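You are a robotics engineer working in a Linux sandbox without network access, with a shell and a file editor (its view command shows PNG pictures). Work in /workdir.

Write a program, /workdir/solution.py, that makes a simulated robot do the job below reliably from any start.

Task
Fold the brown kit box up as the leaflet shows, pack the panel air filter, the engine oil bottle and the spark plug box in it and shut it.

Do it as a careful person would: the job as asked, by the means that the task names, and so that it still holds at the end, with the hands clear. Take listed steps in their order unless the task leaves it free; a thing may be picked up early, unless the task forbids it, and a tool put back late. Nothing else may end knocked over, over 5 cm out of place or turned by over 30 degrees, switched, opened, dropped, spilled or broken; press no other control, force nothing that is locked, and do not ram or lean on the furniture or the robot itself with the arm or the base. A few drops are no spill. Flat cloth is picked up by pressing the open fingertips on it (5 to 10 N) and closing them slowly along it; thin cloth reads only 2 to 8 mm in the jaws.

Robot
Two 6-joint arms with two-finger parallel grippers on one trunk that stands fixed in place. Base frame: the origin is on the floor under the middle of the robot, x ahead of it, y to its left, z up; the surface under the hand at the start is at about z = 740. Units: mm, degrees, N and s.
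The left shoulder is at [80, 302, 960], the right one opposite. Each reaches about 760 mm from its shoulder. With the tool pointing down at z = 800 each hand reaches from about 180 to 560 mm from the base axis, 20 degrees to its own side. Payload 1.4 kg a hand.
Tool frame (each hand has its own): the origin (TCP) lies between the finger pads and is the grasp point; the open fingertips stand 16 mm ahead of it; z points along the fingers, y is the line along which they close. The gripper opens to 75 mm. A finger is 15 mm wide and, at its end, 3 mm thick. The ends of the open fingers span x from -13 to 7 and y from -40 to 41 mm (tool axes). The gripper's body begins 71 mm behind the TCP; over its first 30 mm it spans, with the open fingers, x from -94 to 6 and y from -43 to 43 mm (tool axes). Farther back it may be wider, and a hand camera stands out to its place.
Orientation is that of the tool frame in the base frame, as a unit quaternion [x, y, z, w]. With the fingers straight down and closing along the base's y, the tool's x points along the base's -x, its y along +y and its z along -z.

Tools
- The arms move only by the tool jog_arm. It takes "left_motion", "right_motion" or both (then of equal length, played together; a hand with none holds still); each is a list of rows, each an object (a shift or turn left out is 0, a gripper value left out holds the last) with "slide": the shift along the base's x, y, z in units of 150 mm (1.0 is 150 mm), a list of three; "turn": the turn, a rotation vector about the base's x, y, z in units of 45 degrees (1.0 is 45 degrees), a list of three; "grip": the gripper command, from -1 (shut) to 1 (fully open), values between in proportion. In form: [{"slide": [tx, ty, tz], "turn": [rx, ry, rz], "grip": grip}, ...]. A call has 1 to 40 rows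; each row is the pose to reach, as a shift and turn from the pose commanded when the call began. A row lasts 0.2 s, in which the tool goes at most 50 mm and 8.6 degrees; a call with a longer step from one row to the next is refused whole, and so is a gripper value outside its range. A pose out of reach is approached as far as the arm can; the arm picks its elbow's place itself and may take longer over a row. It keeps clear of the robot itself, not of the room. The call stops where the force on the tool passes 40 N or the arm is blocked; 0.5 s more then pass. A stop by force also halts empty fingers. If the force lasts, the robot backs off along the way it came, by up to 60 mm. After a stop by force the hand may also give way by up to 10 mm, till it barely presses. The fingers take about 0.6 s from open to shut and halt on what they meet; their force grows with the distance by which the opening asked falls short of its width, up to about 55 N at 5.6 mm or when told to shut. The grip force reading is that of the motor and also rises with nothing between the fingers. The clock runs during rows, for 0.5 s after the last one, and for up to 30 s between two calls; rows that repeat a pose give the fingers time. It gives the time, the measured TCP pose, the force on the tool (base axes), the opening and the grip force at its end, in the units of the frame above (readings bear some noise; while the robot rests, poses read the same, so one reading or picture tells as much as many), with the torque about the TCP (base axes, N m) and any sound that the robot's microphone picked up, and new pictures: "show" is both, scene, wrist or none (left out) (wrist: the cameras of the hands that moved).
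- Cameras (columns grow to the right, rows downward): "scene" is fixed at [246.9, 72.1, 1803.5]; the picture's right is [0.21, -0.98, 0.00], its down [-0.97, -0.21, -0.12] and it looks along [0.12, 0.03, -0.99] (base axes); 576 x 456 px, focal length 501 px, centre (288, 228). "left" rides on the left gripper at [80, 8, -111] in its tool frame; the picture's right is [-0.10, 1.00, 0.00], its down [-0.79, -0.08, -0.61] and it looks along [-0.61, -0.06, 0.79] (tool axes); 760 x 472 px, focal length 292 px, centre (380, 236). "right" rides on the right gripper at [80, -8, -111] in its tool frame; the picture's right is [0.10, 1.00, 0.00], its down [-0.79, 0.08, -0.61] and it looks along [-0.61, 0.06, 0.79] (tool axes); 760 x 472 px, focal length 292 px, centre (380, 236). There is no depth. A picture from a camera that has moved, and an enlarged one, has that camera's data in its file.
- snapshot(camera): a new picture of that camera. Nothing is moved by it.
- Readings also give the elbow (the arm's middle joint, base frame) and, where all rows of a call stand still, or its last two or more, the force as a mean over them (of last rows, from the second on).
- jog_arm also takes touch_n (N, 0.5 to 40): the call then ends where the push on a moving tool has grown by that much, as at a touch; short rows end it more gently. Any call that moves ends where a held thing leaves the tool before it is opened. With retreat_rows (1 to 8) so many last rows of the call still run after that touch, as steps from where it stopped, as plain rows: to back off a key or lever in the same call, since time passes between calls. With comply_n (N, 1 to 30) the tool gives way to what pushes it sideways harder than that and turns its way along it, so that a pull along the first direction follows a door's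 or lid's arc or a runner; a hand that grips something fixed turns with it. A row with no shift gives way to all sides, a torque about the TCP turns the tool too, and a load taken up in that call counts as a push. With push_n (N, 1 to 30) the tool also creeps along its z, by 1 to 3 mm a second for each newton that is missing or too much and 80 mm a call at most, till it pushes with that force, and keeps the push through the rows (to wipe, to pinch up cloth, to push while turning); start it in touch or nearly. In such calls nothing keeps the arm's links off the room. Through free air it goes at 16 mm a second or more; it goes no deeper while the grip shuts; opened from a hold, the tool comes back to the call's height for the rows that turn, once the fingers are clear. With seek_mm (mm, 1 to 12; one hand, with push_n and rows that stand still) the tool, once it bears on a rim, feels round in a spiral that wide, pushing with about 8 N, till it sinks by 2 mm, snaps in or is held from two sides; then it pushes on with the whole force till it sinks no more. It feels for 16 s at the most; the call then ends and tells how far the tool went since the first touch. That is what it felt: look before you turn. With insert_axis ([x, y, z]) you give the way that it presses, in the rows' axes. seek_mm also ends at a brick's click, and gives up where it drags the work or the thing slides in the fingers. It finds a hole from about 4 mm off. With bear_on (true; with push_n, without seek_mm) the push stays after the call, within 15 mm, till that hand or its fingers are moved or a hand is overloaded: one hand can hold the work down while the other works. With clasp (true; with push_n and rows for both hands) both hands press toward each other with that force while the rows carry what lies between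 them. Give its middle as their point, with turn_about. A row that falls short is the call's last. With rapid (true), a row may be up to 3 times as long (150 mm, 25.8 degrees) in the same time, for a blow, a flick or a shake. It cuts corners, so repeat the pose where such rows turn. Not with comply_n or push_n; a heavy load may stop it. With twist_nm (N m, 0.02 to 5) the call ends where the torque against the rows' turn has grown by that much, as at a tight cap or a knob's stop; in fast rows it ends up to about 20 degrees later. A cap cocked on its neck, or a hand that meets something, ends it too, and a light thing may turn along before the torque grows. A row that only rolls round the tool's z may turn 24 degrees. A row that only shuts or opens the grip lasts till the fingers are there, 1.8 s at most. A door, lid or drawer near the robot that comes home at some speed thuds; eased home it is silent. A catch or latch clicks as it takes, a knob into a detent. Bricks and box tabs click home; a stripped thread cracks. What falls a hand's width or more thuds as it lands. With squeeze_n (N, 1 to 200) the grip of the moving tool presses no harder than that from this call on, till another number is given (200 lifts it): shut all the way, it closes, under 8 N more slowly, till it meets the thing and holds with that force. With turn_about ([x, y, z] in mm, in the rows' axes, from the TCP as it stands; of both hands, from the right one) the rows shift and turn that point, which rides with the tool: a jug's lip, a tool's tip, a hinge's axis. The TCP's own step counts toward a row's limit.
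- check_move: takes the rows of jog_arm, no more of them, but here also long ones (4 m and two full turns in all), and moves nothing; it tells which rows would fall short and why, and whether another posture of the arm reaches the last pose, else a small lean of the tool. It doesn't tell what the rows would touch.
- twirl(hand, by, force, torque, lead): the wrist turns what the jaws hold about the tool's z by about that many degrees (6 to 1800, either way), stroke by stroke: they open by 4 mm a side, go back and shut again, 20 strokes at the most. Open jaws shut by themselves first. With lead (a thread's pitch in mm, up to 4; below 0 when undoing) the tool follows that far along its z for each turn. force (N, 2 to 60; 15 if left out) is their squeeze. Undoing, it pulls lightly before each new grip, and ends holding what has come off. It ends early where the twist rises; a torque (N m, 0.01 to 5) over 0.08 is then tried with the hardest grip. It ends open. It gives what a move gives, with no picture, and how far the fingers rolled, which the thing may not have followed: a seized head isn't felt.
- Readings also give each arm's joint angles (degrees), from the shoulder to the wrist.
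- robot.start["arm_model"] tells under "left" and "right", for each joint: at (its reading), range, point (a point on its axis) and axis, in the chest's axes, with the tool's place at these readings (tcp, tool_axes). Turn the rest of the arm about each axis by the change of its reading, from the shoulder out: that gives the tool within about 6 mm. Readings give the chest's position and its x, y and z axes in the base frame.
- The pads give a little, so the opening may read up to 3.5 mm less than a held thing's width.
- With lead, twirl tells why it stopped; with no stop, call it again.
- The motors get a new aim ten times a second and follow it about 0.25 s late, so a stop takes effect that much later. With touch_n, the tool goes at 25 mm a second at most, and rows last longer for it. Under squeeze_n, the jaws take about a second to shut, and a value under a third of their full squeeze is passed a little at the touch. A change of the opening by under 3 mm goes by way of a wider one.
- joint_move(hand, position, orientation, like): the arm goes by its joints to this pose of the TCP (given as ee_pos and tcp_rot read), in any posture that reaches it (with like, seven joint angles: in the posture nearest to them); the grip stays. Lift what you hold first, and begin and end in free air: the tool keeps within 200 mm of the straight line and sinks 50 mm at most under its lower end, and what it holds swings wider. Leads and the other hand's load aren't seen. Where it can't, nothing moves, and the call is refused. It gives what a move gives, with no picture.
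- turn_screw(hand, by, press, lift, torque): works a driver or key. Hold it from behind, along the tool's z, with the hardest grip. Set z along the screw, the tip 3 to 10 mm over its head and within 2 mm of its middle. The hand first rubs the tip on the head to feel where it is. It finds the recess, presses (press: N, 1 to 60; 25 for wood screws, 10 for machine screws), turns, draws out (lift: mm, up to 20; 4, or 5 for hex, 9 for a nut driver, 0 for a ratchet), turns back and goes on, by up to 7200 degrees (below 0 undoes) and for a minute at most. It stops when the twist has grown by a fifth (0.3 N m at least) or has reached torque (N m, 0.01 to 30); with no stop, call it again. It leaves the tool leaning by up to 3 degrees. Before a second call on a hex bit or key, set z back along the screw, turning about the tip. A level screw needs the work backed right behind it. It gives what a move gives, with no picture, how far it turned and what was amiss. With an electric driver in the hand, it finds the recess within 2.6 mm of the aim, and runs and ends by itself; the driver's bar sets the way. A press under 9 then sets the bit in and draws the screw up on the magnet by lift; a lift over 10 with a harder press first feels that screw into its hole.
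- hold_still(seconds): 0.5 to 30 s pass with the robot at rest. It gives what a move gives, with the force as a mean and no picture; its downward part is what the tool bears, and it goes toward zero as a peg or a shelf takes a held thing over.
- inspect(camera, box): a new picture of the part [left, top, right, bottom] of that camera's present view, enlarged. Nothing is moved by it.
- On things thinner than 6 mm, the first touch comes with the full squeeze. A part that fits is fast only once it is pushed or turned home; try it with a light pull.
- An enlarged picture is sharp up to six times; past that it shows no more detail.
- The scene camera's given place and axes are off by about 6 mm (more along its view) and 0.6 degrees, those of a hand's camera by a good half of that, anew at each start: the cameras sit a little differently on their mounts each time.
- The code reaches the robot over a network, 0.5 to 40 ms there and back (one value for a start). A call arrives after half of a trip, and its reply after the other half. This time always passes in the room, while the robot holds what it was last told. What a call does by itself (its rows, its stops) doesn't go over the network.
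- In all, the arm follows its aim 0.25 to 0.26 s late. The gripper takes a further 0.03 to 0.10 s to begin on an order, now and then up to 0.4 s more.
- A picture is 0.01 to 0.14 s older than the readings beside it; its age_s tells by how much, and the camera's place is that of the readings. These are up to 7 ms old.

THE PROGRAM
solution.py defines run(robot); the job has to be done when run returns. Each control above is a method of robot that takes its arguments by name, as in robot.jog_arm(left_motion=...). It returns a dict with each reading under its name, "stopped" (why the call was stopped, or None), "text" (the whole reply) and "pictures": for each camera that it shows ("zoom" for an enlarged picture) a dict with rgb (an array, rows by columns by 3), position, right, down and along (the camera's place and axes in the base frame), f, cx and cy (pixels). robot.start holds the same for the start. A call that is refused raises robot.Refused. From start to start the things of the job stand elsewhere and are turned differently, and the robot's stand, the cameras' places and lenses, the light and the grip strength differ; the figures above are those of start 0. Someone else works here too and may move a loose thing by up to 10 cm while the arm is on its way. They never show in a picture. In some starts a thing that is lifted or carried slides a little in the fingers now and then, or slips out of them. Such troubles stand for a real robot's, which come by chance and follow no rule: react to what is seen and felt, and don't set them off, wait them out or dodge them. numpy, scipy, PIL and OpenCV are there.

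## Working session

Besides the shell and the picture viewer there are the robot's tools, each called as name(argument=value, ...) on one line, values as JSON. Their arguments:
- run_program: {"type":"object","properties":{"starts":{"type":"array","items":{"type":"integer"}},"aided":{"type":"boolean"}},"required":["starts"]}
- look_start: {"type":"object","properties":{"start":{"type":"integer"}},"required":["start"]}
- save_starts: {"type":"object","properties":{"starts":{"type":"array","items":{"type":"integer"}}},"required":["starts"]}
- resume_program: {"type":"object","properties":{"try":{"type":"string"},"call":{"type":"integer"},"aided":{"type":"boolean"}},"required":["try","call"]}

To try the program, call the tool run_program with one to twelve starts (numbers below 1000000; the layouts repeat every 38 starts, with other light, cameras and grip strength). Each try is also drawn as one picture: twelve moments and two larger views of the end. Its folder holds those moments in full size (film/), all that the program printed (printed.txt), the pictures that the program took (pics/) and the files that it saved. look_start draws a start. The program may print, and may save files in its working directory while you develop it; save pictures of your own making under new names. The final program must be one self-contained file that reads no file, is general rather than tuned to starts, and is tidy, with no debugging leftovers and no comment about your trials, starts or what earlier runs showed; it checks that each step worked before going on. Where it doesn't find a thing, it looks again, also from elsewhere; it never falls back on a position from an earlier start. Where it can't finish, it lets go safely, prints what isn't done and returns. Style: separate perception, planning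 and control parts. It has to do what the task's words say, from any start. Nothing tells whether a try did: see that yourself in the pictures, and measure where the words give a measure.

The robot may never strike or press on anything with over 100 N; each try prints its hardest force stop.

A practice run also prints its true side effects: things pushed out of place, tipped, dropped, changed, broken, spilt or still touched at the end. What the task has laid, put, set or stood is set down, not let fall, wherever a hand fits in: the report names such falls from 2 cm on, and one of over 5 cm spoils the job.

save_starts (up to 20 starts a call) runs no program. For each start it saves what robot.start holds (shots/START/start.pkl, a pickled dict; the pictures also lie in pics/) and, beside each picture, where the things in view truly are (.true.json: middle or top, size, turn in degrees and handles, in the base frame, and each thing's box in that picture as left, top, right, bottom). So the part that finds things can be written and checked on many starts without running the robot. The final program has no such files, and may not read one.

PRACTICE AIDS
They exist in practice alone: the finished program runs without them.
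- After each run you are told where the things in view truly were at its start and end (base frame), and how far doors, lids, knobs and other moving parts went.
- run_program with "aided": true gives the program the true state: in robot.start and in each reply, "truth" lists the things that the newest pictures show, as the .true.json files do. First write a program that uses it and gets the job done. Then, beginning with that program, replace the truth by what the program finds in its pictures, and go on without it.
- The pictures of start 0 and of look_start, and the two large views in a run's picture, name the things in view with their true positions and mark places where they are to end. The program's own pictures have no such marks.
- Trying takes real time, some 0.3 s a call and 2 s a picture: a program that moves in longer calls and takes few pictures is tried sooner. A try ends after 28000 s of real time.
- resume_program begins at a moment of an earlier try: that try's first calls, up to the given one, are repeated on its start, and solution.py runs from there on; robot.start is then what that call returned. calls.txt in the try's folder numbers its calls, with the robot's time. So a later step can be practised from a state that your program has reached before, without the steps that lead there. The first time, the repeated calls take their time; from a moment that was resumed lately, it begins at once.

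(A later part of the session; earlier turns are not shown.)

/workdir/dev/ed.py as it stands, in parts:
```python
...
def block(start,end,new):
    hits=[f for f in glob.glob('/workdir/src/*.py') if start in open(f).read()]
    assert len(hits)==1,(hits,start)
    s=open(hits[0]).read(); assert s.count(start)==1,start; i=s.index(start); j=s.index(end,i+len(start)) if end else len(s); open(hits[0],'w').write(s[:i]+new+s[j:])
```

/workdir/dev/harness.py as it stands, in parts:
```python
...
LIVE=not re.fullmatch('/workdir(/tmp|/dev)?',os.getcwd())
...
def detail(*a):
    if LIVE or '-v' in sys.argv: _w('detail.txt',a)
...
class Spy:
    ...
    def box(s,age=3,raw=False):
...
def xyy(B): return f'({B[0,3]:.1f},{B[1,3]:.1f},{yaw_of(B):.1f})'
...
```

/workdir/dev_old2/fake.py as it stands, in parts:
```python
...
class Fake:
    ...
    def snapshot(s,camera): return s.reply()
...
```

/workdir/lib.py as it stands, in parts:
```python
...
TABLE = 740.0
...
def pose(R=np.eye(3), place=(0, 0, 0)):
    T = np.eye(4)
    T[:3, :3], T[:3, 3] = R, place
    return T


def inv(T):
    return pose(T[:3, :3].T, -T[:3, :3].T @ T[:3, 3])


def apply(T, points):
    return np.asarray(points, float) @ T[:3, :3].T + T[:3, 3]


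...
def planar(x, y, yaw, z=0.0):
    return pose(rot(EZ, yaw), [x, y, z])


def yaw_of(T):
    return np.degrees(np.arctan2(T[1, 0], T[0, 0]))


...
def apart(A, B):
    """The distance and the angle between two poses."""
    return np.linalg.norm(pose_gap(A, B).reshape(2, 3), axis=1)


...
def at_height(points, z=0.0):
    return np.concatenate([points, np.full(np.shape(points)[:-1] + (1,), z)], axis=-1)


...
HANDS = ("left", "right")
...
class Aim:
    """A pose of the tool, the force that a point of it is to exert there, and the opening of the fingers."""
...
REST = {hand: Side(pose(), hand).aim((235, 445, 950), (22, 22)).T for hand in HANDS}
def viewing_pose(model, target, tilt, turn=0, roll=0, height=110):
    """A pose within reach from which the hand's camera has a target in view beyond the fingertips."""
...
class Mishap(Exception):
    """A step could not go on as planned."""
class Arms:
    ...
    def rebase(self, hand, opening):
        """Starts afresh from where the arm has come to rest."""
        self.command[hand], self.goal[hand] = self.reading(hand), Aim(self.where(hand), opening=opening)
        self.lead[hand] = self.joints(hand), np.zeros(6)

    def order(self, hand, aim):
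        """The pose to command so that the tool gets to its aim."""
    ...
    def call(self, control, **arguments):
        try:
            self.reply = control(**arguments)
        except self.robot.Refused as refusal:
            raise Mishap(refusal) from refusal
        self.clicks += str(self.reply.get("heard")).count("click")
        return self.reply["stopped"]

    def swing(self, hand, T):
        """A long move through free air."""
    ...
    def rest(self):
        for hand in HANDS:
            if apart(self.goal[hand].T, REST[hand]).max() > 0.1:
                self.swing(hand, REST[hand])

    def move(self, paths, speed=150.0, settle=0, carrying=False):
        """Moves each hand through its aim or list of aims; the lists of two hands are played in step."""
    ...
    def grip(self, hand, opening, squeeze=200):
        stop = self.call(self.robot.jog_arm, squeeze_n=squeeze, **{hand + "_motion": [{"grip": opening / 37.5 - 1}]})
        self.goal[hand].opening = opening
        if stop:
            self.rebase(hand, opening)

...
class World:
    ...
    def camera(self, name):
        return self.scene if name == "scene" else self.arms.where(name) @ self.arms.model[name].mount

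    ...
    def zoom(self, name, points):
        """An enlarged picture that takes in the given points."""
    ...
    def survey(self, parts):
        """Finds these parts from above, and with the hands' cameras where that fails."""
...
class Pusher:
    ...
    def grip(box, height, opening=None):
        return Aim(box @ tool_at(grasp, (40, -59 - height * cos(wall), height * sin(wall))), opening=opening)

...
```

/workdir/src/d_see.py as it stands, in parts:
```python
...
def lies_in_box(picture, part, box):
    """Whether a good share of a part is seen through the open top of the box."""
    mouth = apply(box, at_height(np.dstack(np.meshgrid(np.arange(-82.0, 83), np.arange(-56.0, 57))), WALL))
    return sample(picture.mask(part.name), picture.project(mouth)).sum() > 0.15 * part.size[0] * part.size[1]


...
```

```bash
cd /workdir; ./ed <<'E'
sub('(72, 48, 20), 3,','(72, 48, 20), 6,');sub('(70, 44, 24), 9,','(70, 44, 24), 10,');sub('(85, 24, 24), 1,','(85, 24, 24), 3,')
sub('turn=0, roll=0, height=110):','turn=0, roll=0, distance=300):')
sub('(-26, 0, 170))','(80 - 0.353 * distance, 0, 0.936 * distance - 111))')
sub('max(T[2, 3], TABLE + height)','max(T[2, 3], TABLE + 110)')
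block('    def swing(self','    def rest(','''    def swing(self, hand, T):
        """A long move through free air: by the joints, or in a straight line where the robot finds no such way."""
        command, opening = self.order(hand, Aim(T)), self.goal[hand].opening
        try:
            stop = self.call(self.robot.joint_move, hand=hand, position=command[:3, 3].tolist(),
                             orientation=Rotation.from_matrix(command[:3, :3]).as_quat().tolist(),
                             like=np.insert(self.lead[hand][0], 2, 0).tolist())
        except Mishap:
            self.move({hand: T})
            return
        if stop:
            self.rebase(hand, opening)
            raise Mishap(stop)
        self.command[hand], self.goal[hand] = command, Aim(T, opening=opening)

''')
sub('''            self.arms.swing(hand, viewing_pose(model, apply(self.box, [0, 40, 0]), *view) if view else REST[hand])
''','''            try:
                self.arms.swing(hand, viewing_pose(model, apply(self.box, [0, 40, 0]), *view) if view else REST[hand])
            except Mishap:
                continue
''')
block('    def survey(',None,'''    def survey(self, parts):
        """Finds those of these parts that aren't in the box: from above, or else with the hands' cameras."""
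        self.arms.rest()
        halves = [self.zoom("scene", at_height([(x, y * s) for x in (200, 800) for y in (-90, 620)], TABLE))
                  for s in (1, -1)]
        for part in parts:
            sightings = filter(None, (find_part(picture, part) for picture in halves))
            if any(lies_in_box(picture, part, self.box) for picture in halves):
                self.parts.pop(part, None)
            elif best := min(sightings, key=lambda seen: seen.misfit, default=None):
                self.parts[part] = best
            else:
                self.seek(part)

    def seek(self, part):
        """Looks for a part where it was last seen, in the box, and then all over the table."""
        places = [self.parts[part].pose[:2, 3]] if part in self.parts else []
        places += [self.box[:2, 3]] + [(x, y * s) for s in (1, -1) for x, y in ((350, 330), (620, 250), (480, 560))]
        for x, y in places:
            hand = HANDS[int(y < 0)]
            self.arms.grip(hand, 75)
            self.arms.swing(hand, viewing_pose(self.arms.model[hand], [x, y, TABLE], 5, distance=400))
            picture = self.snapshot(hand)
            self.arms.rest()
            if lies_in_box(picture, part, self.box):
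                self.parts.pop(part, None)
                return
            if sighting := find_part(picture, part):
                self.parts[part] = sighting
                return
        raise Mishap(f"the {part.name} isn't seen")


''')
E
cat >> dev/harness.py <<'E'
_find=find_part
def find_part(picture,part,*a):
    r=_find(picture,part,*a)
    if LIVE:
        R=Spy.W.robot;t=R.st['things'].get(part.name);G=R.st['G']
        if t and G is not None:
            Tt=G@planar(*t['centre'][:2],t['yaw'],TABLE)
            if r:
                e=min((inv(Tt)@r.pose@planar(0,0,k) for k in (0,180)),key=lambda T:abs(yaw_of(T)))
                if picture.camera[2,3]<1200 or apart(e,pose()).max()>4: detail('  find',R.st['n'],part.name[:5],'cam z',int(picture.camera[2,3]),f'misfit {r.misfit:.1f} err',xyy(e),r.size)
            elif picture.camera[2,3]<1200: pickle.dump((picture.data,picture.camera,part.name,Tt),open(f"miss_{R.st['n']}.pkl",'wb'))
    return r
E
./mk 'USE_TRUTH=2'; python3 dev/fake.py | tail -1
```

```text
dry ok 295 486 s
```

run_program(starts=[26,18,25,37,9,4], aided=true)

```text
start 26: the program ran to its end; ended at 525 s after 392 calls; force stops 0; side effects: none; picture: runs/076_start26/film.png
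truly, at the start (base frame, mm): brown kit box middle [351.0, -29.0, 741.0], turned -103.0 degrees; panel air filter middle [518.0, 199.0, 750.0], turned 10.0 degrees; brown kit box inside top [355.0, -29.0, 743.0], turned -103.0 degrees; engine oil bottle middle [455.0, -308.0, 752.0], turned 67.0 degrees; spark plug box middle [294.0, 295.0, 752.0], turned -84.0 degrees; brown kit box right outer wall middle [324.0, -148.0, 741.0], turned to -0.0 degrees (shut 90.0, open 0.0); brown kit box right wall top middle [317.0, -180.0, 741.0], turned to 0.0 degrees (shut 90.0, open 0.0); brown kit box right front ear middle [241.0, -123.0, 741.0], turned to -0.0 degrees (shut 90.0, open 0.0); brown kit box right inner wall middle [310.0, -211.0, 741.0], turned to 0.0 degrees (shut 90.0, open 0.0); brown kit box right back ear middle [410.0, -161.0, 741.0], turned to 0.0 degrees (shut 90.0, open 0.0); brown kit box front wall middle [265.0, -10.0, 741.0], turned to 0.0 degrees (shut 90.0, open 0.0); brown kit box back wall middle [437.0, -48.0, 741.0], turned to -0.0 degrees (shut 90.0, open 0.0); brown kit box left front ear middle [292.0, 104.0, 741.0], turned to -0.0 degrees (shut 90.0, open 0.0); brown kit box right lid wing middle [500.0, -168.0, 741.0], turned to 0.0 degrees (shut 90.0, open 0.0); brown kit box lid middle [521.0, -67.0, 741.0], turned to -0.0 degrees (shut 90.0, open 0.0); brown kit box left outer wall middle [378.0, 91.0, 741.0], turned to -0.0 degrees (shut 90.0, open 0.0)
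truly, at the end (base frame, mm): brown kit box middle [430.0, 1.0, 741.0], turned -90.0 degrees; panel air filter middle [576.0, 266.0, 750.0], turned -2.0 degrees; brown kit box inside top [434.0, 1.0, 743.0], turned -90.0 degrees; engine oil bottle middle [578.0, -337.0, 752.0], turned -2.0 degrees; spark plug box middle [406.0, 454.0, 752.0], turned 12.0 degrees; brown kit box right inner wall middle [431.0, -186.0, 744.0], turned to 0.7 degrees (shut 90.0, open 0.0); brown kit box left inner wall middle [429.0, 151.0, 790.0], turned to 46.1 degrees (shut 90.0, open 0.0); brown kit box left wall top middle [429.0, 152.0, 760.0], turned to 34.2 degrees (shut 90.0, open 0.0); brown kit box right wall top middle [431.0, -154.0, 742.0], turned to 1.0 degrees (shut 90.0, open 0.0); brown kit box left front ear middle [393.0, 90.0, 772.0], turned to 90.1 degrees (shut 90.0, open 0.0); brown kit box left outer wall middle [429.0, 122.0, 749.0], turned to 15.3 degrees (shut 90.0, open 0.0); brown kit box right outer wall middle [431.0, -122.0, 742.0], turned to 0.8 degrees (shut 90.0, open 0.0); brown kit box right front ear middle [394.0, -84.0, 772.0], turned to 101.2 degrees (shut 90.0, open 0.0)
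truly, parts that move: brown kit box right outer wall turns from 90 (shut) to 0 (open) degrees: -0 at the start, -0 to 2.7 on the way, 0.8 at the end; brown kit box right wall top turns from 90 (shut) to 0 (open) degrees: 0 at the start, 0 to 1 on the way, 1 at the end; brown kit box right front ear turns from 90 (shut) to 0 (open) degrees: -0 at the start, -13.8 to 172 on the way, 101.2 at the end; brown kit box right inner wall turns from 90 (shut) to 0 (open) degrees: 0 at the start, 0 to 0.8 on the way, 0.7 at the end; brown kit box right back ear turns from 90 (shut) to 0 (open) degrees: 0 at the start, -7.4 to 170.1 on the way, 97.4 at the end; brown kit box front wall turns from 90 (shut) to 0 (open) degrees: 0 at the start, 0 to 141.4 on the way, 83.7 at the end; brown kit box back wall turns from 90 (shut) to 0 (open) degrees: -0 at the start, -0 to 138.8 on the way, 77.8 at the end; brown kit box left front ear turns from 90 (shut) to 0 (open) degrees: -0 at the start, -13.8 to 172 on the way, 90.1 at the end

start 18: the program ran to its end; ended at 143 s after 167 calls; force stops 0; side effects: none; picture: runs/076_start18/film.png
truly, at the start (base frame, mm): brown kit box middle [253.0, -5.0, 741.0], turned -81.0 degrees; panel air filter middle [394.0, 252.0, 750.0], turned -98.0 degrees; brown kit box inside top [257.0, -4.0, 743.0], turned -81.0 degrees; engine oil bottle middle [339.0, -368.0, 752.0], turned 71.0 degrees; spark plug box middle [292.0, 254.0, 752.0], turned -62.0 degrees; brown kit box right back ear middle [357.0, -105.0, 741.0], turned to 0.0 degrees (shut 90.0, open 0.0); brown kit box right outer wall middle [273.0, -126.0, 741.0], turned to -0.0 degrees (shut 90.0, open 0.0); brown kit box right wall top middle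 [278.0, -158.0, 741.0], turned to 0.0 degrees (shut 90.0, open 0.0); brown kit box right inner wall middle [283.0, -189.0, 741.0], turned to 0.0 degrees (shut 90.0, open 0.0); brown kit box back wall middle [340.0, 9.0, 741.0], turned to -0.0 degrees (shut 90.0, open 0.0); brown kit box right lid wing middle [443.0, -79.0, 741.0], turned to 0.0 degrees (shut 90.0, open 0.0); brown kit box right front ear middle [186.0, -133.0, 741.0], turned to -0.0 degrees (shut 90.0, open 0.0); brown kit box left back ear middle [320.0, 124.0, 741.0], turned to 0.0 degrees (shut 90.0, open 0.0); brown kit box lid middle [425.0, 23.0, 741.0], turned to -0.0 degrees (shut 90.0, open 0.0); brown kit box left wall top middle [228.0, 148.0, 741.0], turned to 0.0 degrees (shut 90.0, open 0.0); brown kit box front wall middle [166.0, -19.0, 741.0], turned to 0.0 degrees (shut 90.0, open 0.0)
truly, at the end (base frame, mm): brown kit box middle [260.0, 0.0, 741.0], turned -89.0 degrees; panel air filter middle [582.0, 263.0, 750.0], turned 177.0 degrees; brown kit box inside top [264.0, 0.0, 743.0], turned -89.0 degrees; engine oil bottle middle [357.0, -544.0, 752.0], turned -20.0 degrees; spark plug box middle [416.0, 455.0, 752.0], turned 11.0 degrees; brown kit box right inner wall middle [263.0, -187.0, 742.0], turned to -0.0 degrees (shut 90.0, open 0.0); brown kit box left inner wall middle [257.0, 186.0, 742.0], turned to 0.0 degrees (shut 90.0, open 0.0); brown kit box right wall top middle [263.0, -155.0, 742.0], turned to 0.0 degrees (shut 90.0, open 0.0); brown kit box left wall top middle [258.0, 155.0, 742.0], turned to 0.0 degrees (shut 90.0, open 0.0); brown kit box right outer wall middle [262.0, -123.0, 742.0], turned to 0.0 degrees (shut 90.0, open 0.0); brown kit box left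 outer wall middle [258.0, 122.0, 742.0], turned to 0.0 degrees (shut 90.0, open 0.0); brown kit box right front ear middle [175.0, -118.0, 742.0], turned to 0.0 degrees (shut 90.0, open 0.0); brown kit box left front ear middle [172.0, 114.0, 742.0], turned to 0.0 degrees (shut 90.0, open 0.0); brown kit box left back ear middle [345.0, 117.0, 742.0], turned to 0.0 degrees (shut 90.0, open 0.0); brown kit box right back ear middle [349.0, -115.0, 742.0], turned to 0.0 degrees (shut 90.0, open 0.0)
truly, parts that move: brown kit box right back ear turns from 90 (shut) to 0 (open) degrees: 0 at the start, 0 to 0 on the way, 0 at the end; brown kit box right outer wall turns from 90 (shut) to 0 (open) degrees: -0 at the start, -0 to -0 on the way, 0 at the end; brown kit box right wall top turns from 90 (shut) to 0 (open) degrees: 0 at the start, 0 to 0 on the way, 0 at the end; brown kit box right inner wall turns from 90 (shut) to 0 (open) degrees: 0 at the start, 0 to 0 on the way, -0 at the end; brown kit box back wall turns from 90 (shut) to 0 (open) degrees: -0 at the start, -0 to -0 on the way, 0 at the end; brown kit box right lid wing turns from 90 (shut) to 0 (open) degrees: 0 at the start, 0 to 0 on the way, 0 at the end; brown kit box right front ear turns from 90 (shut) to 0 (open) degrees: -0 at the start, -0 to -0 on the way, 0 at the end; brown kit box left back ear turns from 90 (shut) to 0 (open) degrees: 0 at the start, 0 to 0 on the way, 0 at the end

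start 25: the program ran to its end; ended at 140 s after 157 calls; force stops 2, the hardest at 40 N; side effects: none; picture: runs/076_start25/film.png
truly, at the start (base frame, mm): brown kit box middle [418.0, -51.0, 741.0], turned -137.0 degrees; panel air filter middle [671.0, 37.0, 750.0], turned 94.0 degrees; brown kit box inside top [421.0, -54.0, 743.0], turned -137.0 degrees; engine oil bottle middle [327.0, -282.0, 752.0], turned -142.0 degrees; spark plug box middle [518.0, 201.0, 752.0], turned -127.0 degrees; brown kit box front wall middle [358.0, 13.0, 741.0], turned to 0.0 degrees (shut 90.0, open 0.0); brown kit box left front ear middle [442.0, 92.0, 741.0], turned to -0.0 degrees (shut 90.0, open 0.0); brown kit box right front ear middle [274.0, -68.0, 741.0], turned to -0.0 degrees (shut 90.0, open 0.0); brown kit box right inner wall middle [283.0, -179.0, 741.0], turned to 0.0 degrees (shut 90.0, open 0.0); brown kit box left outer wall middle [507.0, 33.0, 741.0], turned to -0.0 degrees (shut 90.0, open 0.0); brown kit box right wall top middle [306.0, -158.0, 741.0], turned to 0.0 degrees (shut 90.0, open 0.0); brown kit box right outer wall middle [329.0, -135.0, 741.0], turned to -0.0 degrees (shut 90.0, open 0.0); brown kit box left wall top middle [530.0, 56.0, 741.0], turned to 0.0 degrees (shut 90.0, open 0.0); brown kit box right back ear middle [393.0, -194.0, 741.0], turned to 0.0 degrees (shut 90.0, open 0.0); brown kit box left inner wall middle [553.0, 77.0, 741.0], turned to 0.0 degrees (shut 90.0, open 0.0); brown kit box back wall middle [479.0, -115.0, 741.0], turned to -0.0 degrees (shut 90.0, open 0.0)
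truly, at the end (base frame, mm): brown kit box middle [365.0, -65.0, 741.0], turned -117.0 degrees; panel air filter middle [635.0, 338.0, 750.0], turned -178.0 degrees; brown kit box inside top [368.0, -67.0, 743.0], turned -117.0 degrees; engine oil bottle middle [358.0, -544.0, 752.0], turned 160.0 degrees; spark plug box middle [587.0, 261.0, 752.0], turned 177.0 degrees; brown kit box right inner wall middle [280.0, -231.0, 742.0], turned to -0.0 degrees (shut 90.0, open 0.0); brown kit box right wall top middle [294.0, -203.0, 742.0], turned to 0.0 degrees (shut 90.0, open 0.0); brown kit box right outer wall middle [309.0, -174.0, 742.0], turned to 0.0 degrees (shut 90.0, open 0.0); brown kit box right back ear middle [389.0, -208.0, 742.0], turned to 0.0 degrees (shut 90.0, open 0.0); brown kit box right lid wing middle [474.0, -237.0, 742.0], turned to 0.0 degrees (shut 90.0, open 0.0); brown kit box right front ear middle [235.0, -128.0, 742.0], turned to 0.0 degrees (shut 90.0, open 0.0); brown kit box left inner wall middle [450.0, 101.0, 742.0], turned to -0.1 degrees (shut 90.0, open 0.0); box leaflet middle [645.0, -404.0, 873.0], turned -136.0 degrees; brown kit box left front ear middle [341.0, 78.0, 742.0], turned to 0.0 degrees (shut 90.0, open 0.0); brown kit box left wall top middle [436.0, 73.0, 742.0], turned to -0.0 degrees (shut 90.0, open 0.0)
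truly, parts that move: brown kit box front wall turns from 90 (shut) to 0 (open) degrees: 0 at the start, 0 to 0 on the way, -0 at the end; brown kit box left front ear turns from 90 (shut) to 0 (open) degrees: -0 at the start, -0 to -0 on the way, 0 at the end; brown kit box right front ear turns from 90 (shut) to 0 (open) degrees: -0 at the start, -0 to -0 on the way, 0 at the end; brown kit box right inner wall turns from 90 (shut) to 0 (open) degrees: 0 at the start, 0 to 0 on the way, -0 at the end; brown kit box left outer wall turns from 90 (shut) to 0 (open) degrees: -0 at the start, -0 to 0.1 on the way, 0.1 at the end; brown kit box right wall top turns from 90 (shut) to 0 (open) degrees: 0 at the start, 0 to 0 on the way, 0 at the end; brown kit box right outer wall turns from 90 (shut) to 0 (open) degrees: -0 at the start, -0 to -0 on the way, 0 at the end; brown kit box left wall top turns from 90 (shut) to 0 (open) degrees: 0 at the start, 0 to 0 on the way, -0 at the end

start 37: the program ran to its end; ended at 573 s after 426 calls; force stops 0; side effects: none; picture: runs/076_start37/film.png
truly, at the start (base frame, mm): brown kit box middle [426.0, -120.0, 741.0], turned -72.0 degrees; panel air filter middle [604.0, 187.0, 750.0], turned 66.0 degrees; brown kit box inside top [429.0, -119.0, 743.0], turned -72.0 degrees; engine oil bottle middle [424.0, -390.0, 752.0], turned 33.0 degrees; spark plug box middle [412.0, 183.0, 752.0], turned -122.0 degrees; brown kit box front wall middle [342.0, -148.0, 741.0], turned to 0.0 degrees (shut 90.0, open 0.0); brown kit box right front ear middle [380.0, -257.0, 741.0], turned to -0.0 degrees (shut 90.0, open 0.0); brown kit box right outer wall middle [464.0, -236.0, 741.0], turned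 to -0.0 degrees (shut 90.0, open 0.0); brown kit box right wall top middle [475.0, -267.0, 741.0], turned to 0.0 degrees (shut 90.0, open 0.0); brown kit box left front ear middle [307.0, -37.0, 741.0], turned to -0.0 degrees (shut 90.0, open 0.0); brown kit box right inner wall middle [485.0, -297.0, 741.0], turned to 0.0 degrees (shut 90.0, open 0.0); brown kit box back wall middle [509.0, -92.0, 741.0], turned to -0.0 degrees (shut 90.0, open 0.0); brown kit box left outer wall middle [387.0, -4.0, 741.0], turned to -0.0 degrees (shut 90.0, open 0.0); brown kit box right back ear middle [545.0, -203.0, 741.0], turned to 0.0 degrees (shut 90.0, open 0.0); brown kit box left wall top middle [377.0, 27.0, 741.0], turned to 0.0 degrees (shut 90.0, open 0.0); brown kit box left back ear middle [471.0, 17.0, 741.0], turned to 0.0 degrees (shut 90.0, open 0.0)
truly, at the end (base frame, mm): brown kit box middle [420.0, -2.0, 741.0], turned -88.0 degrees; panel air filter middle [572.0, 408.0, 750.0], turned 6.0 degrees; brown kit box inside top [424.0, -2.0, 743.0], turned -88.0 degrees; engine oil bottle middle [379.0, -534.0, 752.0], turned -18.0 degrees; spark plug box middle [567.0, 299.0, 752.0], turned 180.0 degrees; brown kit box right inner wall middle [424.0, -144.0, 789.0], turned to 54.1 degrees (shut 90.0, open 0.0); brown kit box right wall top middle [424.0, -153.0, 760.0], turned to 43.1 degrees (shut 90.0, open 0.0); brown kit box right outer wall middle [423.0, -124.0, 749.0], turned to 15.8 degrees (shut 90.0, open 0.0); brown kit box left wall top middle [417.0, 88.0, 800.0], turned to 80.4 degrees (shut 90.0, open 0.0); brown kit box right front ear middle [390.0, -90.0, 769.0], turned to 96.5 degrees (shut 90.0, open 0.0); brown kit box left lid wing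 middle [482.0, 103.0, 858.0], turned to -1.3 degrees (shut 90.0, open 0.0); brown kit box right lid wing middle [488.0, -104.0, 858.0], turned to -0.0 degrees (shut 90.0, open 0.0)
truly, parts that move: brown kit box front wall turns from 90 (shut) to 0 (open) degrees: 0 at the start, 0 to 141.2 on the way, 91.3 at the end; brown kit box right front ear turns from 90 (shut) to 0 (open) degrees: -0 at the start, -13.4 to 172 on the way, 96.5 at the end; brown kit box right outer wall turns from 90 (shut) to 0 (open) degrees: -0 at the start, -0.6 to 91 on the way, 15.8 at the end; brown kit box right wall top turns from 90 (shut) to 0 (open) degrees: 0 at the start, -0.1 to 94 on the way, 43.1 at the end; brown kit box left front ear turns from 90 (shut) to 0 (open) degrees: -0 at the start, -13.4 to 172 on the way, 89.6 at the end; brown kit box right inner wall turns from 90 (shut) to 0 (open) degrees: 0 at the start, 0 to 104.2 on the way, 54.1 at the end; brown kit box back wall turns from 90 (shut) to 0 (open) degrees: -0 at the start, -0 to 138.4 on the way, 89 at the end; brown kit box left outer wall turns from 90 (shut) to 0 (open) degrees: -0 at the start, -0 to 91.2 on the way, 89.6 at the end

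start 9: the program ran to its end; ended at 571 s after 435 calls; force stops 1, the hardest at 40 N; side effects: none; picture: runs/076_start9/film.png
truly, at the start (base frame, mm): brown kit box middle [463.0, 31.0, 741.0], turned -121.0 degrees; panel air filter middle [358.0, 297.0, 750.0], turned 96.0 degrees; brown kit box inside top [467.0, 29.0, 743.0], turned -121.0 degrees; engine oil bottle middle [567.0, -331.0, 752.0], turned -145.0 degrees; spark plug box middle [698.0, 150.0, 752.0], turned -91.0 degrees; brown kit box right inner wall middle [368.0, -129.0, 741.0], turned to 0.0 degrees (shut 90.0, open 0.0); brown kit box right wall top middle [384.0, -102.0, 741.0], turned to 0.0 degrees (shut 90.0, open 0.0); brown kit box right front ear middle [330.0, -24.0, 741.0], turned to -0.0 degrees (shut 90.0, open 0.0); brown kit box right outer wall middle [401.0, -74.0, 741.0], turned to -0.0 degrees (shut 90.0, open 0.0); brown kit box front wall middle [388.0, 76.0, 741.0], turned to 0.0 degrees (shut 90.0, open 0.0); brown kit box right back ear middle [479.0, -113.0, 741.0], turned to 0.0 degrees (shut 90.0, open 0.0); brown kit box left front ear middle [448.0, 175.0, 741.0], turned to -0.0 degrees (shut 90.0, open 0.0); brown kit box back wall middle [539.0, -14.0, 741.0], turned to -0.0 degrees (shut 90.0, open 0.0); brown kit box right lid wing middle [562.0, -148.0, 741.0], turned to 0.0 degrees (shut 90.0, open 0.0); brown kit box left outer wall middle [526.0, 136.0, 741.0], turned to -0.0 degrees (shut 90.0, open 0.0); brown kit box left wall top middle [543.0, 164.0, 741.0], turned to 0.0 degrees (shut 90.0, open 0.0)
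truly, at the end (base frame, mm): brown kit box middle [430.0, 12.0, 741.0], turned -90.0 degrees; panel air filter middle [394.0, 465.0, 750.0], turned -167.0 degrees; brown kit box inside top [434.0, 12.0, 743.0], turned -90.0 degrees; engine oil bottle middle [580.0, -397.0, 752.0], turned 175.0 degrees; spark plug box middle [560.0, 313.0, 752.0], turned -179.0 degrees; brown kit box right inner wall middle [428.0, -175.0, 744.0], turned to 0.8 degrees (shut 90.0, open 0.0); brown kit box left inner wall middle [431.0, 162.0, 791.0], turned to 46.0 degrees (shut 90.0, open 0.0); brown kit box left wall top middle [431.0, 163.0, 760.0], turned to 34.0 degrees (shut 90.0, open 0.0); brown kit box right wall top middle [429.0, -143.0, 742.0], turned to 1.0 degrees (shut 90.0, open 0.0); brown kit box left front ear middle [395.0, 102.0, 772.0], turned to 88.4 degrees (shut 90.0, open 0.0); brown kit box left outer wall middle [431.0, 133.0, 749.0], turned to 15.6 degrees (shut 90.0, open 0.0)
truly, parts that move: brown kit box right inner wall turns from 90 (shut) to 0 (open) degrees: 0 at the start, 0 to 0.8 on the way, 0.8 at the end; brown kit box right wall top turns from 90 (shut) to 0 (open) degrees: 0 at the start, 0 to 1 on the way, 1 at the end; brown kit box right front ear turns from 90 (shut) to 0 (open) degrees: -0 at the start, -16.4 to 172 on the way, 100.7 at the end; brown kit box right outer wall turns from 90 (shut) to 0 (open) degrees: -0 at the start, -0 to 2.7 on the way, 0.8 at the end; brown kit box front wall turns from 90 (shut) to 0 (open) degrees: 0 at the start, 0 to 142.2 on the way, 84.3 at the end; brown kit box right back ear turns from 90 (shut) to 0 (open) degrees: 0 at the start, -6.1 to 168.2 on the way, 97.4 at the end; brown kit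 box left front ear turns from 90 (shut) to 0 (open) degrees: -0 at the start, -16.4 to 172 on the way, 88.4 at the end; brown kit box back wall turns from 90 (shut) to 0 (open) degrees: -0 at the start, -0 to 138.5 on the way, 77 at the end

start 4: the program ran to its end; ended at 447 s after 321 calls; force stops 0; side effects: none; picture: runs/076_start4/film.png
truly, at the start (base frame, mm): brown kit box middle [531.0, -28.0, 741.0], turned 101.0 degrees; panel air filter middle [554.0, 335.0, 750.0], turned -80.0 degrees; brown kit box inside top [527.0, -29.0, 743.0], turned 101.0 degrees; engine oil bottle middle [545.0, -376.0, 752.0], turned -52.0 degrees; spark plug box middle [684.0, 139.0, 752.0], turned 87.0 degrees; brown kit box tuck flap middle [279.0, -77.0, 741.0], turned to -0.0 degrees (shut 90.0, open 0.0); brown kit box left lid wing middle [378.0, -163.0, 741.0], turned to 0.0 degrees (shut 90.0, open 0.0); brown kit box right lid wing middle [339.0, 40.0, 741.0], turned to 0.0 degrees (shut 90.0, open 0.0); brown kit box lid middle [360.0, -61.0, 741.0], turned to -0.0 degrees (shut 90.0, open 0.0); brown kit box right back ear middle [424.0, 70.0, 741.0], turned to 0.0 degrees (shut 90.0, open 0.0); brown kit box left back ear middle [468.0, -158.0, 741.0], turned to 0.0 degrees (shut 90.0, open 0.0); brown kit box back wall middle [445.0, -45.0, 741.0], turned to -0.0 degrees (shut 90.0, open 0.0); brown kit box right inner wall middle [496.0, 155.0, 741.0], turned to 0.0 degrees (shut 90.0, open 0.0); brown kit box right wall top middle [502.0, 124.0, 741.0], turned to 0.0 degrees (shut 90.0, open 0.0); brown kit box right outer wall middle [508.0, 92.0, 741.0], turned to -0.0 degrees (shut 90.0, open 0.0); brown kit box left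 outer wall middle [554.0, -148.0, 741.0], turned to -0.0 degrees (shut 90.0, open 0.0)
truly, at the end (base frame, mm): brown kit box middle [434.0, -2.0, 741.0], turned -89.0 degrees; panel air filter middle [554.0, 335.0, 750.0], turned -80.0 degrees; brown kit box inside top [438.0, -2.0, 743.0], turned -89.0 degrees; engine oil bottle middle [584.0, -338.0, 752.0], turned -2.0 degrees; spark plug box middle [684.0, 139.0, 752.0], turned 87.0 degrees; brown kit box left inner wall middle [431.0, 184.0, 742.0], turned to -0.0 degrees (shut 90.0, open 0.0); brown kit box right inner wall middle [437.0, -189.0, 742.0], turned to -0.0 degrees (shut 90.0, open 0.0); brown kit box left wall top middle [431.0, 152.0, 742.0], turned to 0.3 degrees (shut 90.0, open 0.0); brown kit box right wall top middle [437.0, -157.0, 742.0], turned to 0.3 degrees (shut 90.0, open 0.0); brown kit box left outer wall middle [432.0, 120.0, 742.0], turned to 0.1 degrees (shut 90.0, open 0.0); brown kit box left front ear middle [396.0, 82.0, 772.0], turned to 101.4 degrees (shut 90.0, open 0.0); brown kit box right front ear middle [399.0, -88.0, 772.0], turned to 100.1 degrees (shut 90.0, open 0.0); brown kit box right outer wall middle [436.0, -125.0, 742.0], turned to 0.4 degrees (shut 90.0, open 0.0)
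truly, parts that move: brown kit box tuck flap turns from 90 (shut) to 0 (open) degrees: -0 at the start, -1.1 to 6.6 on the way, -0.9 at the end; brown kit box left lid wing turns from 90 (shut) to 0 (open) degrees: 0 at the start, 0 to 0.1 on the way, 0 at the end; brown kit box right lid wing turns from 90 (shut) to 0 (open) degrees: 0 at the start, 0 to 0 on the way, -0 at the end; brown kit box lid turns from 90 (shut) to 0 (open) degrees: -0 at the start, -25.7 to 52.7 on the way, -1 at the end; brown kit box right back ear turns from 90 (shut) to 0 (open) degrees: 0 at the start, -5.2 to 168.8 on the way, 97.9 at the end; brown kit box left back ear turns from 90 (shut) to 0 (open) degrees: 0 at the start, -4.1 to 172 on the way, 101.2 at the end; brown kit box back wall turns from 90 (shut) to 0 (open) degrees: -0 at the start, -0 to 137.9 on the way, 78.1 at the end; brown kit box right inner wall turns from 90 (shut) to 0 (open) degrees: 0 at the start, 0 to 0 on the way, -0 at the end
```

```bash
cd /workdir; W=170 ./lg 6
```

```text
== runs/076_start18
frame (-6.1,-2.2,0.2) box (246.8,-6.3,-80.5) bench 405.0 425.0
62 54s move the spark plug box aside
 true (246.8,-6.3,-80.5) 
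78 70s move the engine oil bottle aside
 true (246.8,-6.3,-80.5) 
98 89s move the panel air filter aside
 true (246.8,-6.3,-80.5) 
118 108s slide the blank between the hands
 NOTE 122 right hand out of reach, approached as far as the arm can row 1 (row 1: the arm would meet the robot's body; short by 22.0 mm and 0.0 degrees)
Trying to slide the blank between the hands: right hand out of reach, approached as far as the arm can
 true (246.8,-6.3,-80.5) 
133 127s slide the blank between the hands
 true (254.2,-1.6,-89.0) 
145 141s slide the blank between the hands
Trying to slide the blank between the hands: the blank is out of the hands' reach
 true (254.2,-1.6,-89.0) 
148 141s slide the blank between the hands
Trying to slide the blank between the hands: the blank is out of the hands' reach
 true (254.2,-1.6,-89.0) 
151 141s slide the blank between the hands
Trying to slide the blank between the hands: the blank is out of the hands' reach
 true (254.2,-1.6,-89.0) 
154 141s slide the blank between the hands
Trying to slide the blank between the hands: the blank is out of the hands' reach
 true (254.2,-1.6,-89.0) 
157 141s slide the blank between the hands
Trying to slide the blank between the hands: the blank is out of the hands' reach
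 true (254.2,-1.6,-89.0) 
160 141s slide the blank between the hands
Trying to slide the blank between the hands: the blank is out of the hands' reach
 true (254.2,-1.6,-89.0) 
163 141s slide the blank between the hands
Trying to slide the blank between the hands: the blank is out of the hands' reach
 true (254.2,-1.6,-89.0) 
166 141s slide the blank between the hands
Not done: could not slide the blank between the hands.
end call 166 clock 141 real 230
== runs/076_start25
 NOTE 97 the left forearm leant on something, up to 42 N 
 NOTE 97 hardest press of base, trunk or arm so far 41 N
While the left hand withdrew: stopped in row 3 (left hand): the arm was blocked (forearm on something outside); the commanded pose is now the measured one
 NOTE 98 the left forearm leant on something, up to 10 N 
 NOTE 98 hardest press of base, trunk or arm so far 41 N
 true (406.8,-50.5,-136.1) 
103 88s move the panel air filter aside
 NOTE 104 the left forearm leant on something, up to 98 N 
 NOTE 104 hardest press of base, trunk or arm so far 41 N
Trying to move the panel air filter aside: stopped (left hand): the arm was blocked; the commanded pose is now the measured one
 NOTE 105 hardest press of base, trunk or arm so far 41 N
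 NOTE 106 the left forearm leant on something, up to 31 N 
 NOTE 106 hardest press of base, trunk or arm so far 41 N
While the left hand withdrew: stopped in row 5 (left hand): the arm was blocked (forearm on something outside); the commanded pose is now the measured one
 NOTE 107 left hand out of reach, approached as far as the arm can row 3 (row 3: joint 4 at its end (1 is at the shoulder); short by 15.0 mm and 0.0 degrees)
 NOTE 107 the left forearm leant on something, up to 46 N 
 NOTE 107 hardest press of base, trunk or arm so far 45 N
While the left hand withdrew: stopped in row 3 (left hand): the arm was blocked (forearm on something outside); the commanded pose is now the measured one
 NOTE 108 the left forearm leant on something, up to 14 N 
 NOTE 108 hardest press of base, trunk or arm so far 45 N
 true (406.8,-50.5,-136.1) 
113 95s move the panel air filter aside
 NOTE 114 hardest press of base, trunk or arm so far 45 N
Trying to move the panel air filter aside: stopped (left hand): the force on the tool passed its limit at 40 N (the readings are from after the stop); the commanded pose 
 NOTE 115 hardest press of base, trunk or arm so far 45 N
 NOTE 116 the left forearm leant on something, up to 42 N 
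 NOTE 116 hardest press of base, trunk or arm so far 45 N
While the left hand withdrew: stopped in row 5 (left hand): the arm was blocked (forearm on something outside); the commanded pose is now the measured one
 NOTE 117 the left forearm leant on something, up to 75 N 
 NOTE 117 hardest press of base, trunk or arm so far 74 N
While the left hand withdrew: stopped in row 3 (left hand): the arm was blocked (forearm on something outside); the commanded pose is now the measured one
 NOTE 118 the left forearm leant on something, up to 11 N 
 NOTE 118 hardest press of base, trunk or arm so far 74 N
 true (406.8,-50.5,-136.1) 
123 101s move the panel air filter aside
 NOTE 124 hardest press of base, trunk or arm so far 74 N
 NOTE 125 hardest press of base, trunk or arm so far 74 N
 NOTE 126 hardest press of base, trunk or arm so far 74 N
 NOTE 127 hardest press of base, trunk or arm so far 74 N
 true (406.8,-50.5,-136.1) 
132 110s move the panel air filter aside
 NOTE 133 hardest press of base, trunk or arm so far 74 N
 NOTE 134 hardest press of base, trunk or arm so far 74 N
 NOTE 135 hardest press of base, trunk or arm so far 74 N
 NOTE 136 hardest press of base, trunk or arm so far 74 N
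 true (353.9,-64.5,-116.8) 
141 120s move the panel air filter aside
 NOTE 142 hardest press of base, trunk or arm so far 74 N
 NOTE 143 hardest press of base, trunk or arm so far 74 N
 NOTE 145 hardest press of base, trunk or arm so far 74 N
 NOTE 146 hardest press of base, trunk or arm so far 74 N
 NOTE 147 hardest press of base, trunk or arm so far 74 N
 NOTE 148 hardest press of base, trunk or arm so far 74 N
 NOTE 149 hardest press of base, trunk or arm so far 74 N
 NOTE 150 hardest press of base, trunk or arm so far 74 N
 NOTE 151 hardest press of base, trunk or arm so far 74 N
 NOTE 152 the left forearm leant on something, up to 64 N 
 NOTE 152 hardest press of base, trunk or arm so far 74 N
Not done: stopped (left hand): the arm was blocked (forearm on something outside); the commanded pose is now the measured one.
 NOTE 153 hardest press of base, trunk or arm so far 74 N
 NOTE 154 the left forearm leant on something, up to 39 N 
 NOTE 154 hardest press of base, trunk or arm so far 74 N
While the left hand withdrew: stopped in row 4 (left hand): the arm was blocked (forearm on something outside); the commanded pose is now the measured one
 NOTE 155 the left forearm leant on something, up to 37 N 
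 NOTE 155 hardest press of base, trunk or arm so far 74 N
While the left hand withdrew: stopped in row 3 (left hand): the arm was blocked; the commanded pose is now the measured one
 NOTE 156 the left forearm leant on something, up to 29 N 
 NOTE 156 hardest press of base, trunk or arm so far 74 N
EXC run:1748 run:1621 withdraw:891 rest:814 swing:808 Mishap('stopped (left hand): the arm was blocked; the commanded pose is now the measured one')
end call 156 clock 140 real 211
== runs/076_start26
frame (-0.1,1.4,-0.2) box (350.8,-28.5,-102.7) bench 410.0 425.0
61 51s move the spark plug box aside
 true (350.8,-28.5,-102.7) 
77 67s move the engine oil bottle aside
 true (350.8,-28.5,-102.7) 
93 81s move the panel air filter aside
 true (350.8,-28.5,-102.7) 
109 94s slide the blank between the hands
 true (414.3,-1.2,-179.1) 
122 112s pry the front wall off the table
 true (414.3,-1.3,-179.1) F=12 
143 138s pry the lid off the table
 true (414.3,-1.0,-179.1) F=12 lid=18 
164 168s fold the back wall up
 true (415.1,6.0,-178.6) F=12 B=78 
192 212s fold the front wall up
 true (415.4,6.0,-178.7) F=83 B=78 
210 248s turn the box to face the robot
 true (424.9,-0.3,-90.2) F=82 B=75 
221 264s fold the left ears in
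 true (424.1,-0.4,-89.8) F=73 B=70 LFe=102 LBe=100 
240 306s fold the right ears in
 true (423.3,-0.2,-90.1) F=73 B=70 LFe=102 LBe=100 RFe=102 RBe=100 
259 347s roll the left side wall over
 true (425.3,-0.8,-89.7) F=84 B=78 lid=-4 LFe=89 LBe=89 Lo=50 Lt=46 Li=60 RFe=101 RBe=98 
292 392s roll the left side wall over
 NOTE 317 the left forearm leant on something, up to 5 N 
 true (425.9,-0.3,-89.5) F=84 B=78 lid=-4 LFe=93 LBe=100 Lo=16 Lt=46 Li=59 RFe=101 RBe=98 
325 437s roll the left side wall over
 true (427.0,-0.1,-89.4) F=84 B=78 lid=-4 LFe=91 LBe=100 Lo=16 Lt=41 Li=55 RFe=101 RBe=98 
358 481s roll the left side wall over
 true (429.9,0.5,-89.8) F=84 B=78 lid=-4 LFe=90 LBe=100 Lo=15 Lt=34 Li=46 RFe=101 RBe=97 
391 525s roll the left side wall over
Not done: could not roll the left side wall over.
end call 391 clock 525 real 1013
== runs/076_start37
frame (4.5,1.5,-0.1) box (430.1,-119.5,-71.8) bench 410.0 425.0
61 51s move the spark plug box aside
 true (430.3,-119.6,-71.9) 
77 67s move the engine oil bottle aside
 true (430.3,-119.6,-71.9) 
97 84s move the panel air filter aside
 true (430.3,-119.6,-71.9) 
110 95s move the panel air filter aside
 true (430.3,-119.6,-71.9) 
130 113s slide the blank between the hands
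 true (370.8,1.5,-171.3) 
143 134s slide the blank between the hands
 true (407.8,0.5,179.5) 
156 150s pry the front wall off the table
 true (408.6,0.5,179.4) F=11 
177 176s pry the lid off the table
 true (408.6,0.5,179.4) F=11 lid=18 
197 205s fold the back wall up
 true (410.0,8.4,179.7) F=11 B=76 
225 249s fold the front wall up
 true (410.0,8.2,179.8) F=83 B=76 
243 285s turn the box to face the robot
 true (425.5,-1.4,-90.6) F=83 B=73 
254 302s fold the left ears in
 true (423.5,-2.0,-90.1) F=75 B=67 LFe=102 LBe=99 
273 344s fold the right ears in
 true (422.6,-2.1,-90.6) F=74 B=70 LFe=102 LBe=99 RFe=102 RBe=100 
292 386s roll the left side wall over
 NOTE 317 heard click, click
 true (422.8,-3.9,-88.8) F=84 B=88 lid=-4 LFe=90 LBe=90 Lo=90 Lt=83 Li=96 RFe=100 RBe=99 
325 432s roll the right side wall over
 true (423.4,-3.1,-89.0) F=86 B=88 lid=-4 LFe=90 LBe=90 Lo=90 Lt=82 Li=97 RFe=90 RBe=89 Ro=49 Rt=48 Ri=58 
350 468s roll the right side wall over
 NOTE 367 the right forearm leant on something, up to 6 N 
 true (422.5,-1.3,-88.8) F=91 B=89 lid=-4 LFe=90 LBe=90 Lo=90 Lt=82 Li=98 RFe=102 RBe=100 Ro=16 Rt=48 Ri=58 
375 502s roll the right side wall over
 NOTE 392 the right forearm leant on something, up to 5 N 
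 true (420.0,0.5,-88.7) F=91 B=88 lid=-4 LFe=90 LBe=90 Lo=90 Lt=81 Li=98 RFe=90 RBe=90 Ro=16 Rt=43 Ri=54 
400 538s roll the right side wall over
 NOTE 417 the right forearm leant on something, up to 7 N 
 true (424.1,-2.1,-88.4) F=91 B=89 lid=-4 LFe=90 LBe=90 Lo=90 Lt=80 Li=99 RFe=96 RBe=84 Ro=16 Rt=43 Ri=54 
425 573s roll the right side wall over
Not done: could not roll the right side wall over.
end call 425 clock 573 real 1141
== runs/076_start4
 NOTE 196 the left forearm leant on something, up to 15 N 
 true (425.5,-2.5,-90.4) F=82 B=75 LFe=-6 RFe=-6 
199 248s fold the left ears in
 NOTE 200 the left forearm leant on something, up to 15 N 
 NOTE 201 the left forearm leant on something, up to 14 N 
 NOTE 202 the left forearm leant on something, up to 14 N 
 NOTE 203 the left forearm leant on something, up to 14 N 
 NOTE 214 the left forearm leant on something, up to 14 N 
 NOTE 215 the left forearm leant on something, up to 14 N 
 true (424.5,-2.6,-89.9) F=76 B=67 LFe=102 LBe=102 RFe=-5 
218 290s fold the right ears in
 NOTE 219 the left forearm leant on something, up to 9 N 
 NOTE 233 the left forearm leant on something, up to 12 N 
 NOTE 234 the left forearm leant on something, up to 14 N 
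 true (424.0,-2.6,-90.1) F=74 B=68 LFe=102 LBe=102 RFe=102 RBe=100 
237 332s roll the left side wall over
 NOTE 238 the left forearm leant on something, up to 13 N 
 NOTE 239 the left forearm leant on something, up to 13 N 
 NOTE 240 the left forearm leant on something, up to 11 N 
 NOTE 241 the left forearm leant on something, up to 11 N 
 NOTE 242 the left forearm leant on something, up to 10 N 
 NOTE 243 the left forearm leant on something, up to 12 N 
 NOTE 244 the left forearm leant on something, up to 12 N 
 NOTE 248 left hand out of reach, approached as far as the arm can row 3 (row 3: the arm would meet the other arm; short by 21.0 mm and 0.0 degrees)
Trying to roll the left side wall over: left hand out of reach, approached as far as the arm can
 NOTE 255 the left forearm leant on something, up to 13 N 
 NOTE 256 the left forearm leant on something, up to 14 N 
 true (422.0,-0.9,-90.9) F=84 B=78 LFe=102 LBe=102 RFe=99 RBe=95 
259 363s roll the left side wall over
 NOTE 260 the left forearm leant on something, up to 14 N 
 NOTE 261 the left forearm leant on something, up to 14 N 
 NOTE 262 the left forearm leant on something, up to 11 N 
 NOTE 263 the left forearm leant on something, up to 13 N 
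 NOTE 264 the left forearm leant on something, up to 11 N 
 NOTE 265 the left forearm leant on something, up to 14 N 
 NOTE 267 left hand out of reach, approached as far as the arm can row 15 (row 15: the arm would meet the other arm; short by 6.0 mm and 1.0 degrees)
 NOTE 267 the left forearm leant on something, up to 12 N 
Trying to roll the left side wall over: left hand out of reach, approached as far as the arm can
 NOTE 274 the left forearm leant on something, up to 12 N 
 NOTE 275 the left forearm leant on something, up to 13 N 
 true (423.5,-0.9,-89.9) F=84 B=78 LFe=102 LBe=102 RFe=100 RBe=98 
278 389s roll the left side wall over
 NOTE 279 the left forearm leant on something, up to 13 N 
 NOTE 280 the left forearm leant on something, up to 12 N 
 NOTE 281 the left forearm leant on something, up to 10 N 
 NOTE 282 the left forearm leant on something, up to 12 N 
 NOTE 283 the left forearm leant on something, up to 9 N 
 NOTE 284 the left forearm leant on something, up to 13 N 
 NOTE 286 the left forearm leant on something, up to 10 N 
 NOTE 290 left hand out of reach, approached as far as the arm can row 3 (row 3: the arm would meet the other arm; short by 14.0 mm and 0.0 degrees)
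Trying to roll the left side wall over: left hand out of reach, approached as far as the arm can
 NOTE 297 the left forearm leant on something, up to 16 N 
 NOTE 298 the left forearm leant on something, up to 15 N 
 true (423.1,0.1,-89.0) F=84 B=78 LFe=101 LBe=101 RFe=100 RBe=98 
301 421s roll the left side wall over
 NOTE 302 the left forearm leant on something, up to 13 N 
 NOTE 303 the left forearm leant on something, up to 12 N 
 NOTE 304 the left forearm leant on something, up to 11 N 
 NOTE 305 the left forearm leant on something, up to 11 N 
 NOTE 306 the left forearm leant on something, up to 8 N 
 NOTE 307 the left forearm leant on something, up to 11 N 
 NOTE 309 left hand out of reach, approached as far as the arm can row 15 (row 15: the arm would meet the other arm; short by 5.0 mm and 1.0 degrees)
 NOTE 309 the left forearm leant on something, up to 10 N 
Trying to roll the left side wall over: left hand out of reach, approached as far as the arm can
 NOTE 316 the left forearm leant on something, up to 11 N 
 NOTE 317 the left forearm leant on something, up to 10 N 
 true (424.4,0.8,-88.8) F=84 B=78 LFe=101 LBe=101 RFe=100 RBe=98 
320 447s roll the left side wall over
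Not done: could not roll the left side wall over.
end call 320 clock 447 real 785
== runs/076_start9
frame (8.0,-2.5,-0.9) box (471.8,21.0,-121.7) bench 410.0 425.0
61 50s move the panel air filter aside
Trying to move the panel air filter aside: the panel air filter has moved
 true (471.8,21.0,-121.7) 
73 59s move the panel air filter aside
 true (471.8,21.0,-121.7) 
89 73s move the spark plug box aside
 true (437.5,11.6,-106.4) 
98 82s move the spark plug box aside
 true (437.3,11.6,-106.3) 
114 98s slide the blank between the hands
 true (468.1,-50.8,-147.9) 
126 118s move the engine oil bottle aside
 true (467.9,-50.0,-148.0) 
142 131s slide the blank between the hands
 true (419.2,-3.9,-177.5) 
155 149s pry the front wall off the table
 true (419.1,-3.9,-177.5) F=12 
176 175s pry the lid off the table
 true (419.1,-3.5,-177.6) F=12 lid=18 
197 204s fold the back wall up
 true (420.1,2.8,-177.6) F=12 B=77 lid=-2 
225 247s fold the front wall up
 true (420.3,2.7,-177.8) F=84 B=77 LFe=-4 RFe=-4 
243 284s turn the box to face the robot
 true (425.0,1.0,-90.2) F=81 B=74 LFe=-4 RFe=-4 
254 299s fold the left ears in
 true (424.5,1.0,-90.0) F=73 B=70 LFe=102 LBe=101 RFe=-4 
273 341s fold the right ears in
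 true (424.3,0.7,-90.3) F=73 B=70 LFe=102 LBe=101 RFe=102 RBe=99 
292 382s roll the left side wall over
Trying to roll the left side wall over: stopped in row 5 (right hand): the force on the tool passed its limit at 40 N (the readings are from after the stop); the commande
 true (417.1,-5.4,-83.7) F=84 B=78 LFe=88 LBe=89 Lo=50 Lt=46 Li=60 RFe=101 RBe=99 
324 426s turn the box to face the robot
 true (426.5,0.8,-90.3) F=83 B=75 LFe=88 LBe=89 Lo=50 Lt=46 Li=60 RFe=101 RBe=99 
335 437s roll the left side wall over
 true (429.1,2.0,-90.9) F=84 B=77 lid=-4 LFe=92 LBe=101 Lo=16 Lt=45 Li=59 RFe=101 RBe=97 
368 483s roll the left side wall over
 true (433.1,1.5,-90.9) F=84 B=77 lid=-4 LFe=92 LBe=101 Lo=16 Lt=41 Li=55 RFe=101 RBe=98 
401 526s roll the left side wall over
 true (437.9,2.1,-91.3) F=84 B=77 lid=-4 LFe=88 LBe=101 Lo=16 Lt=34 Li=46 RFe=101 RBe=97 
434 571s roll the left side wall over
Not done: could not roll the left side wall over.
end call 434 clock 571 real 1132
```

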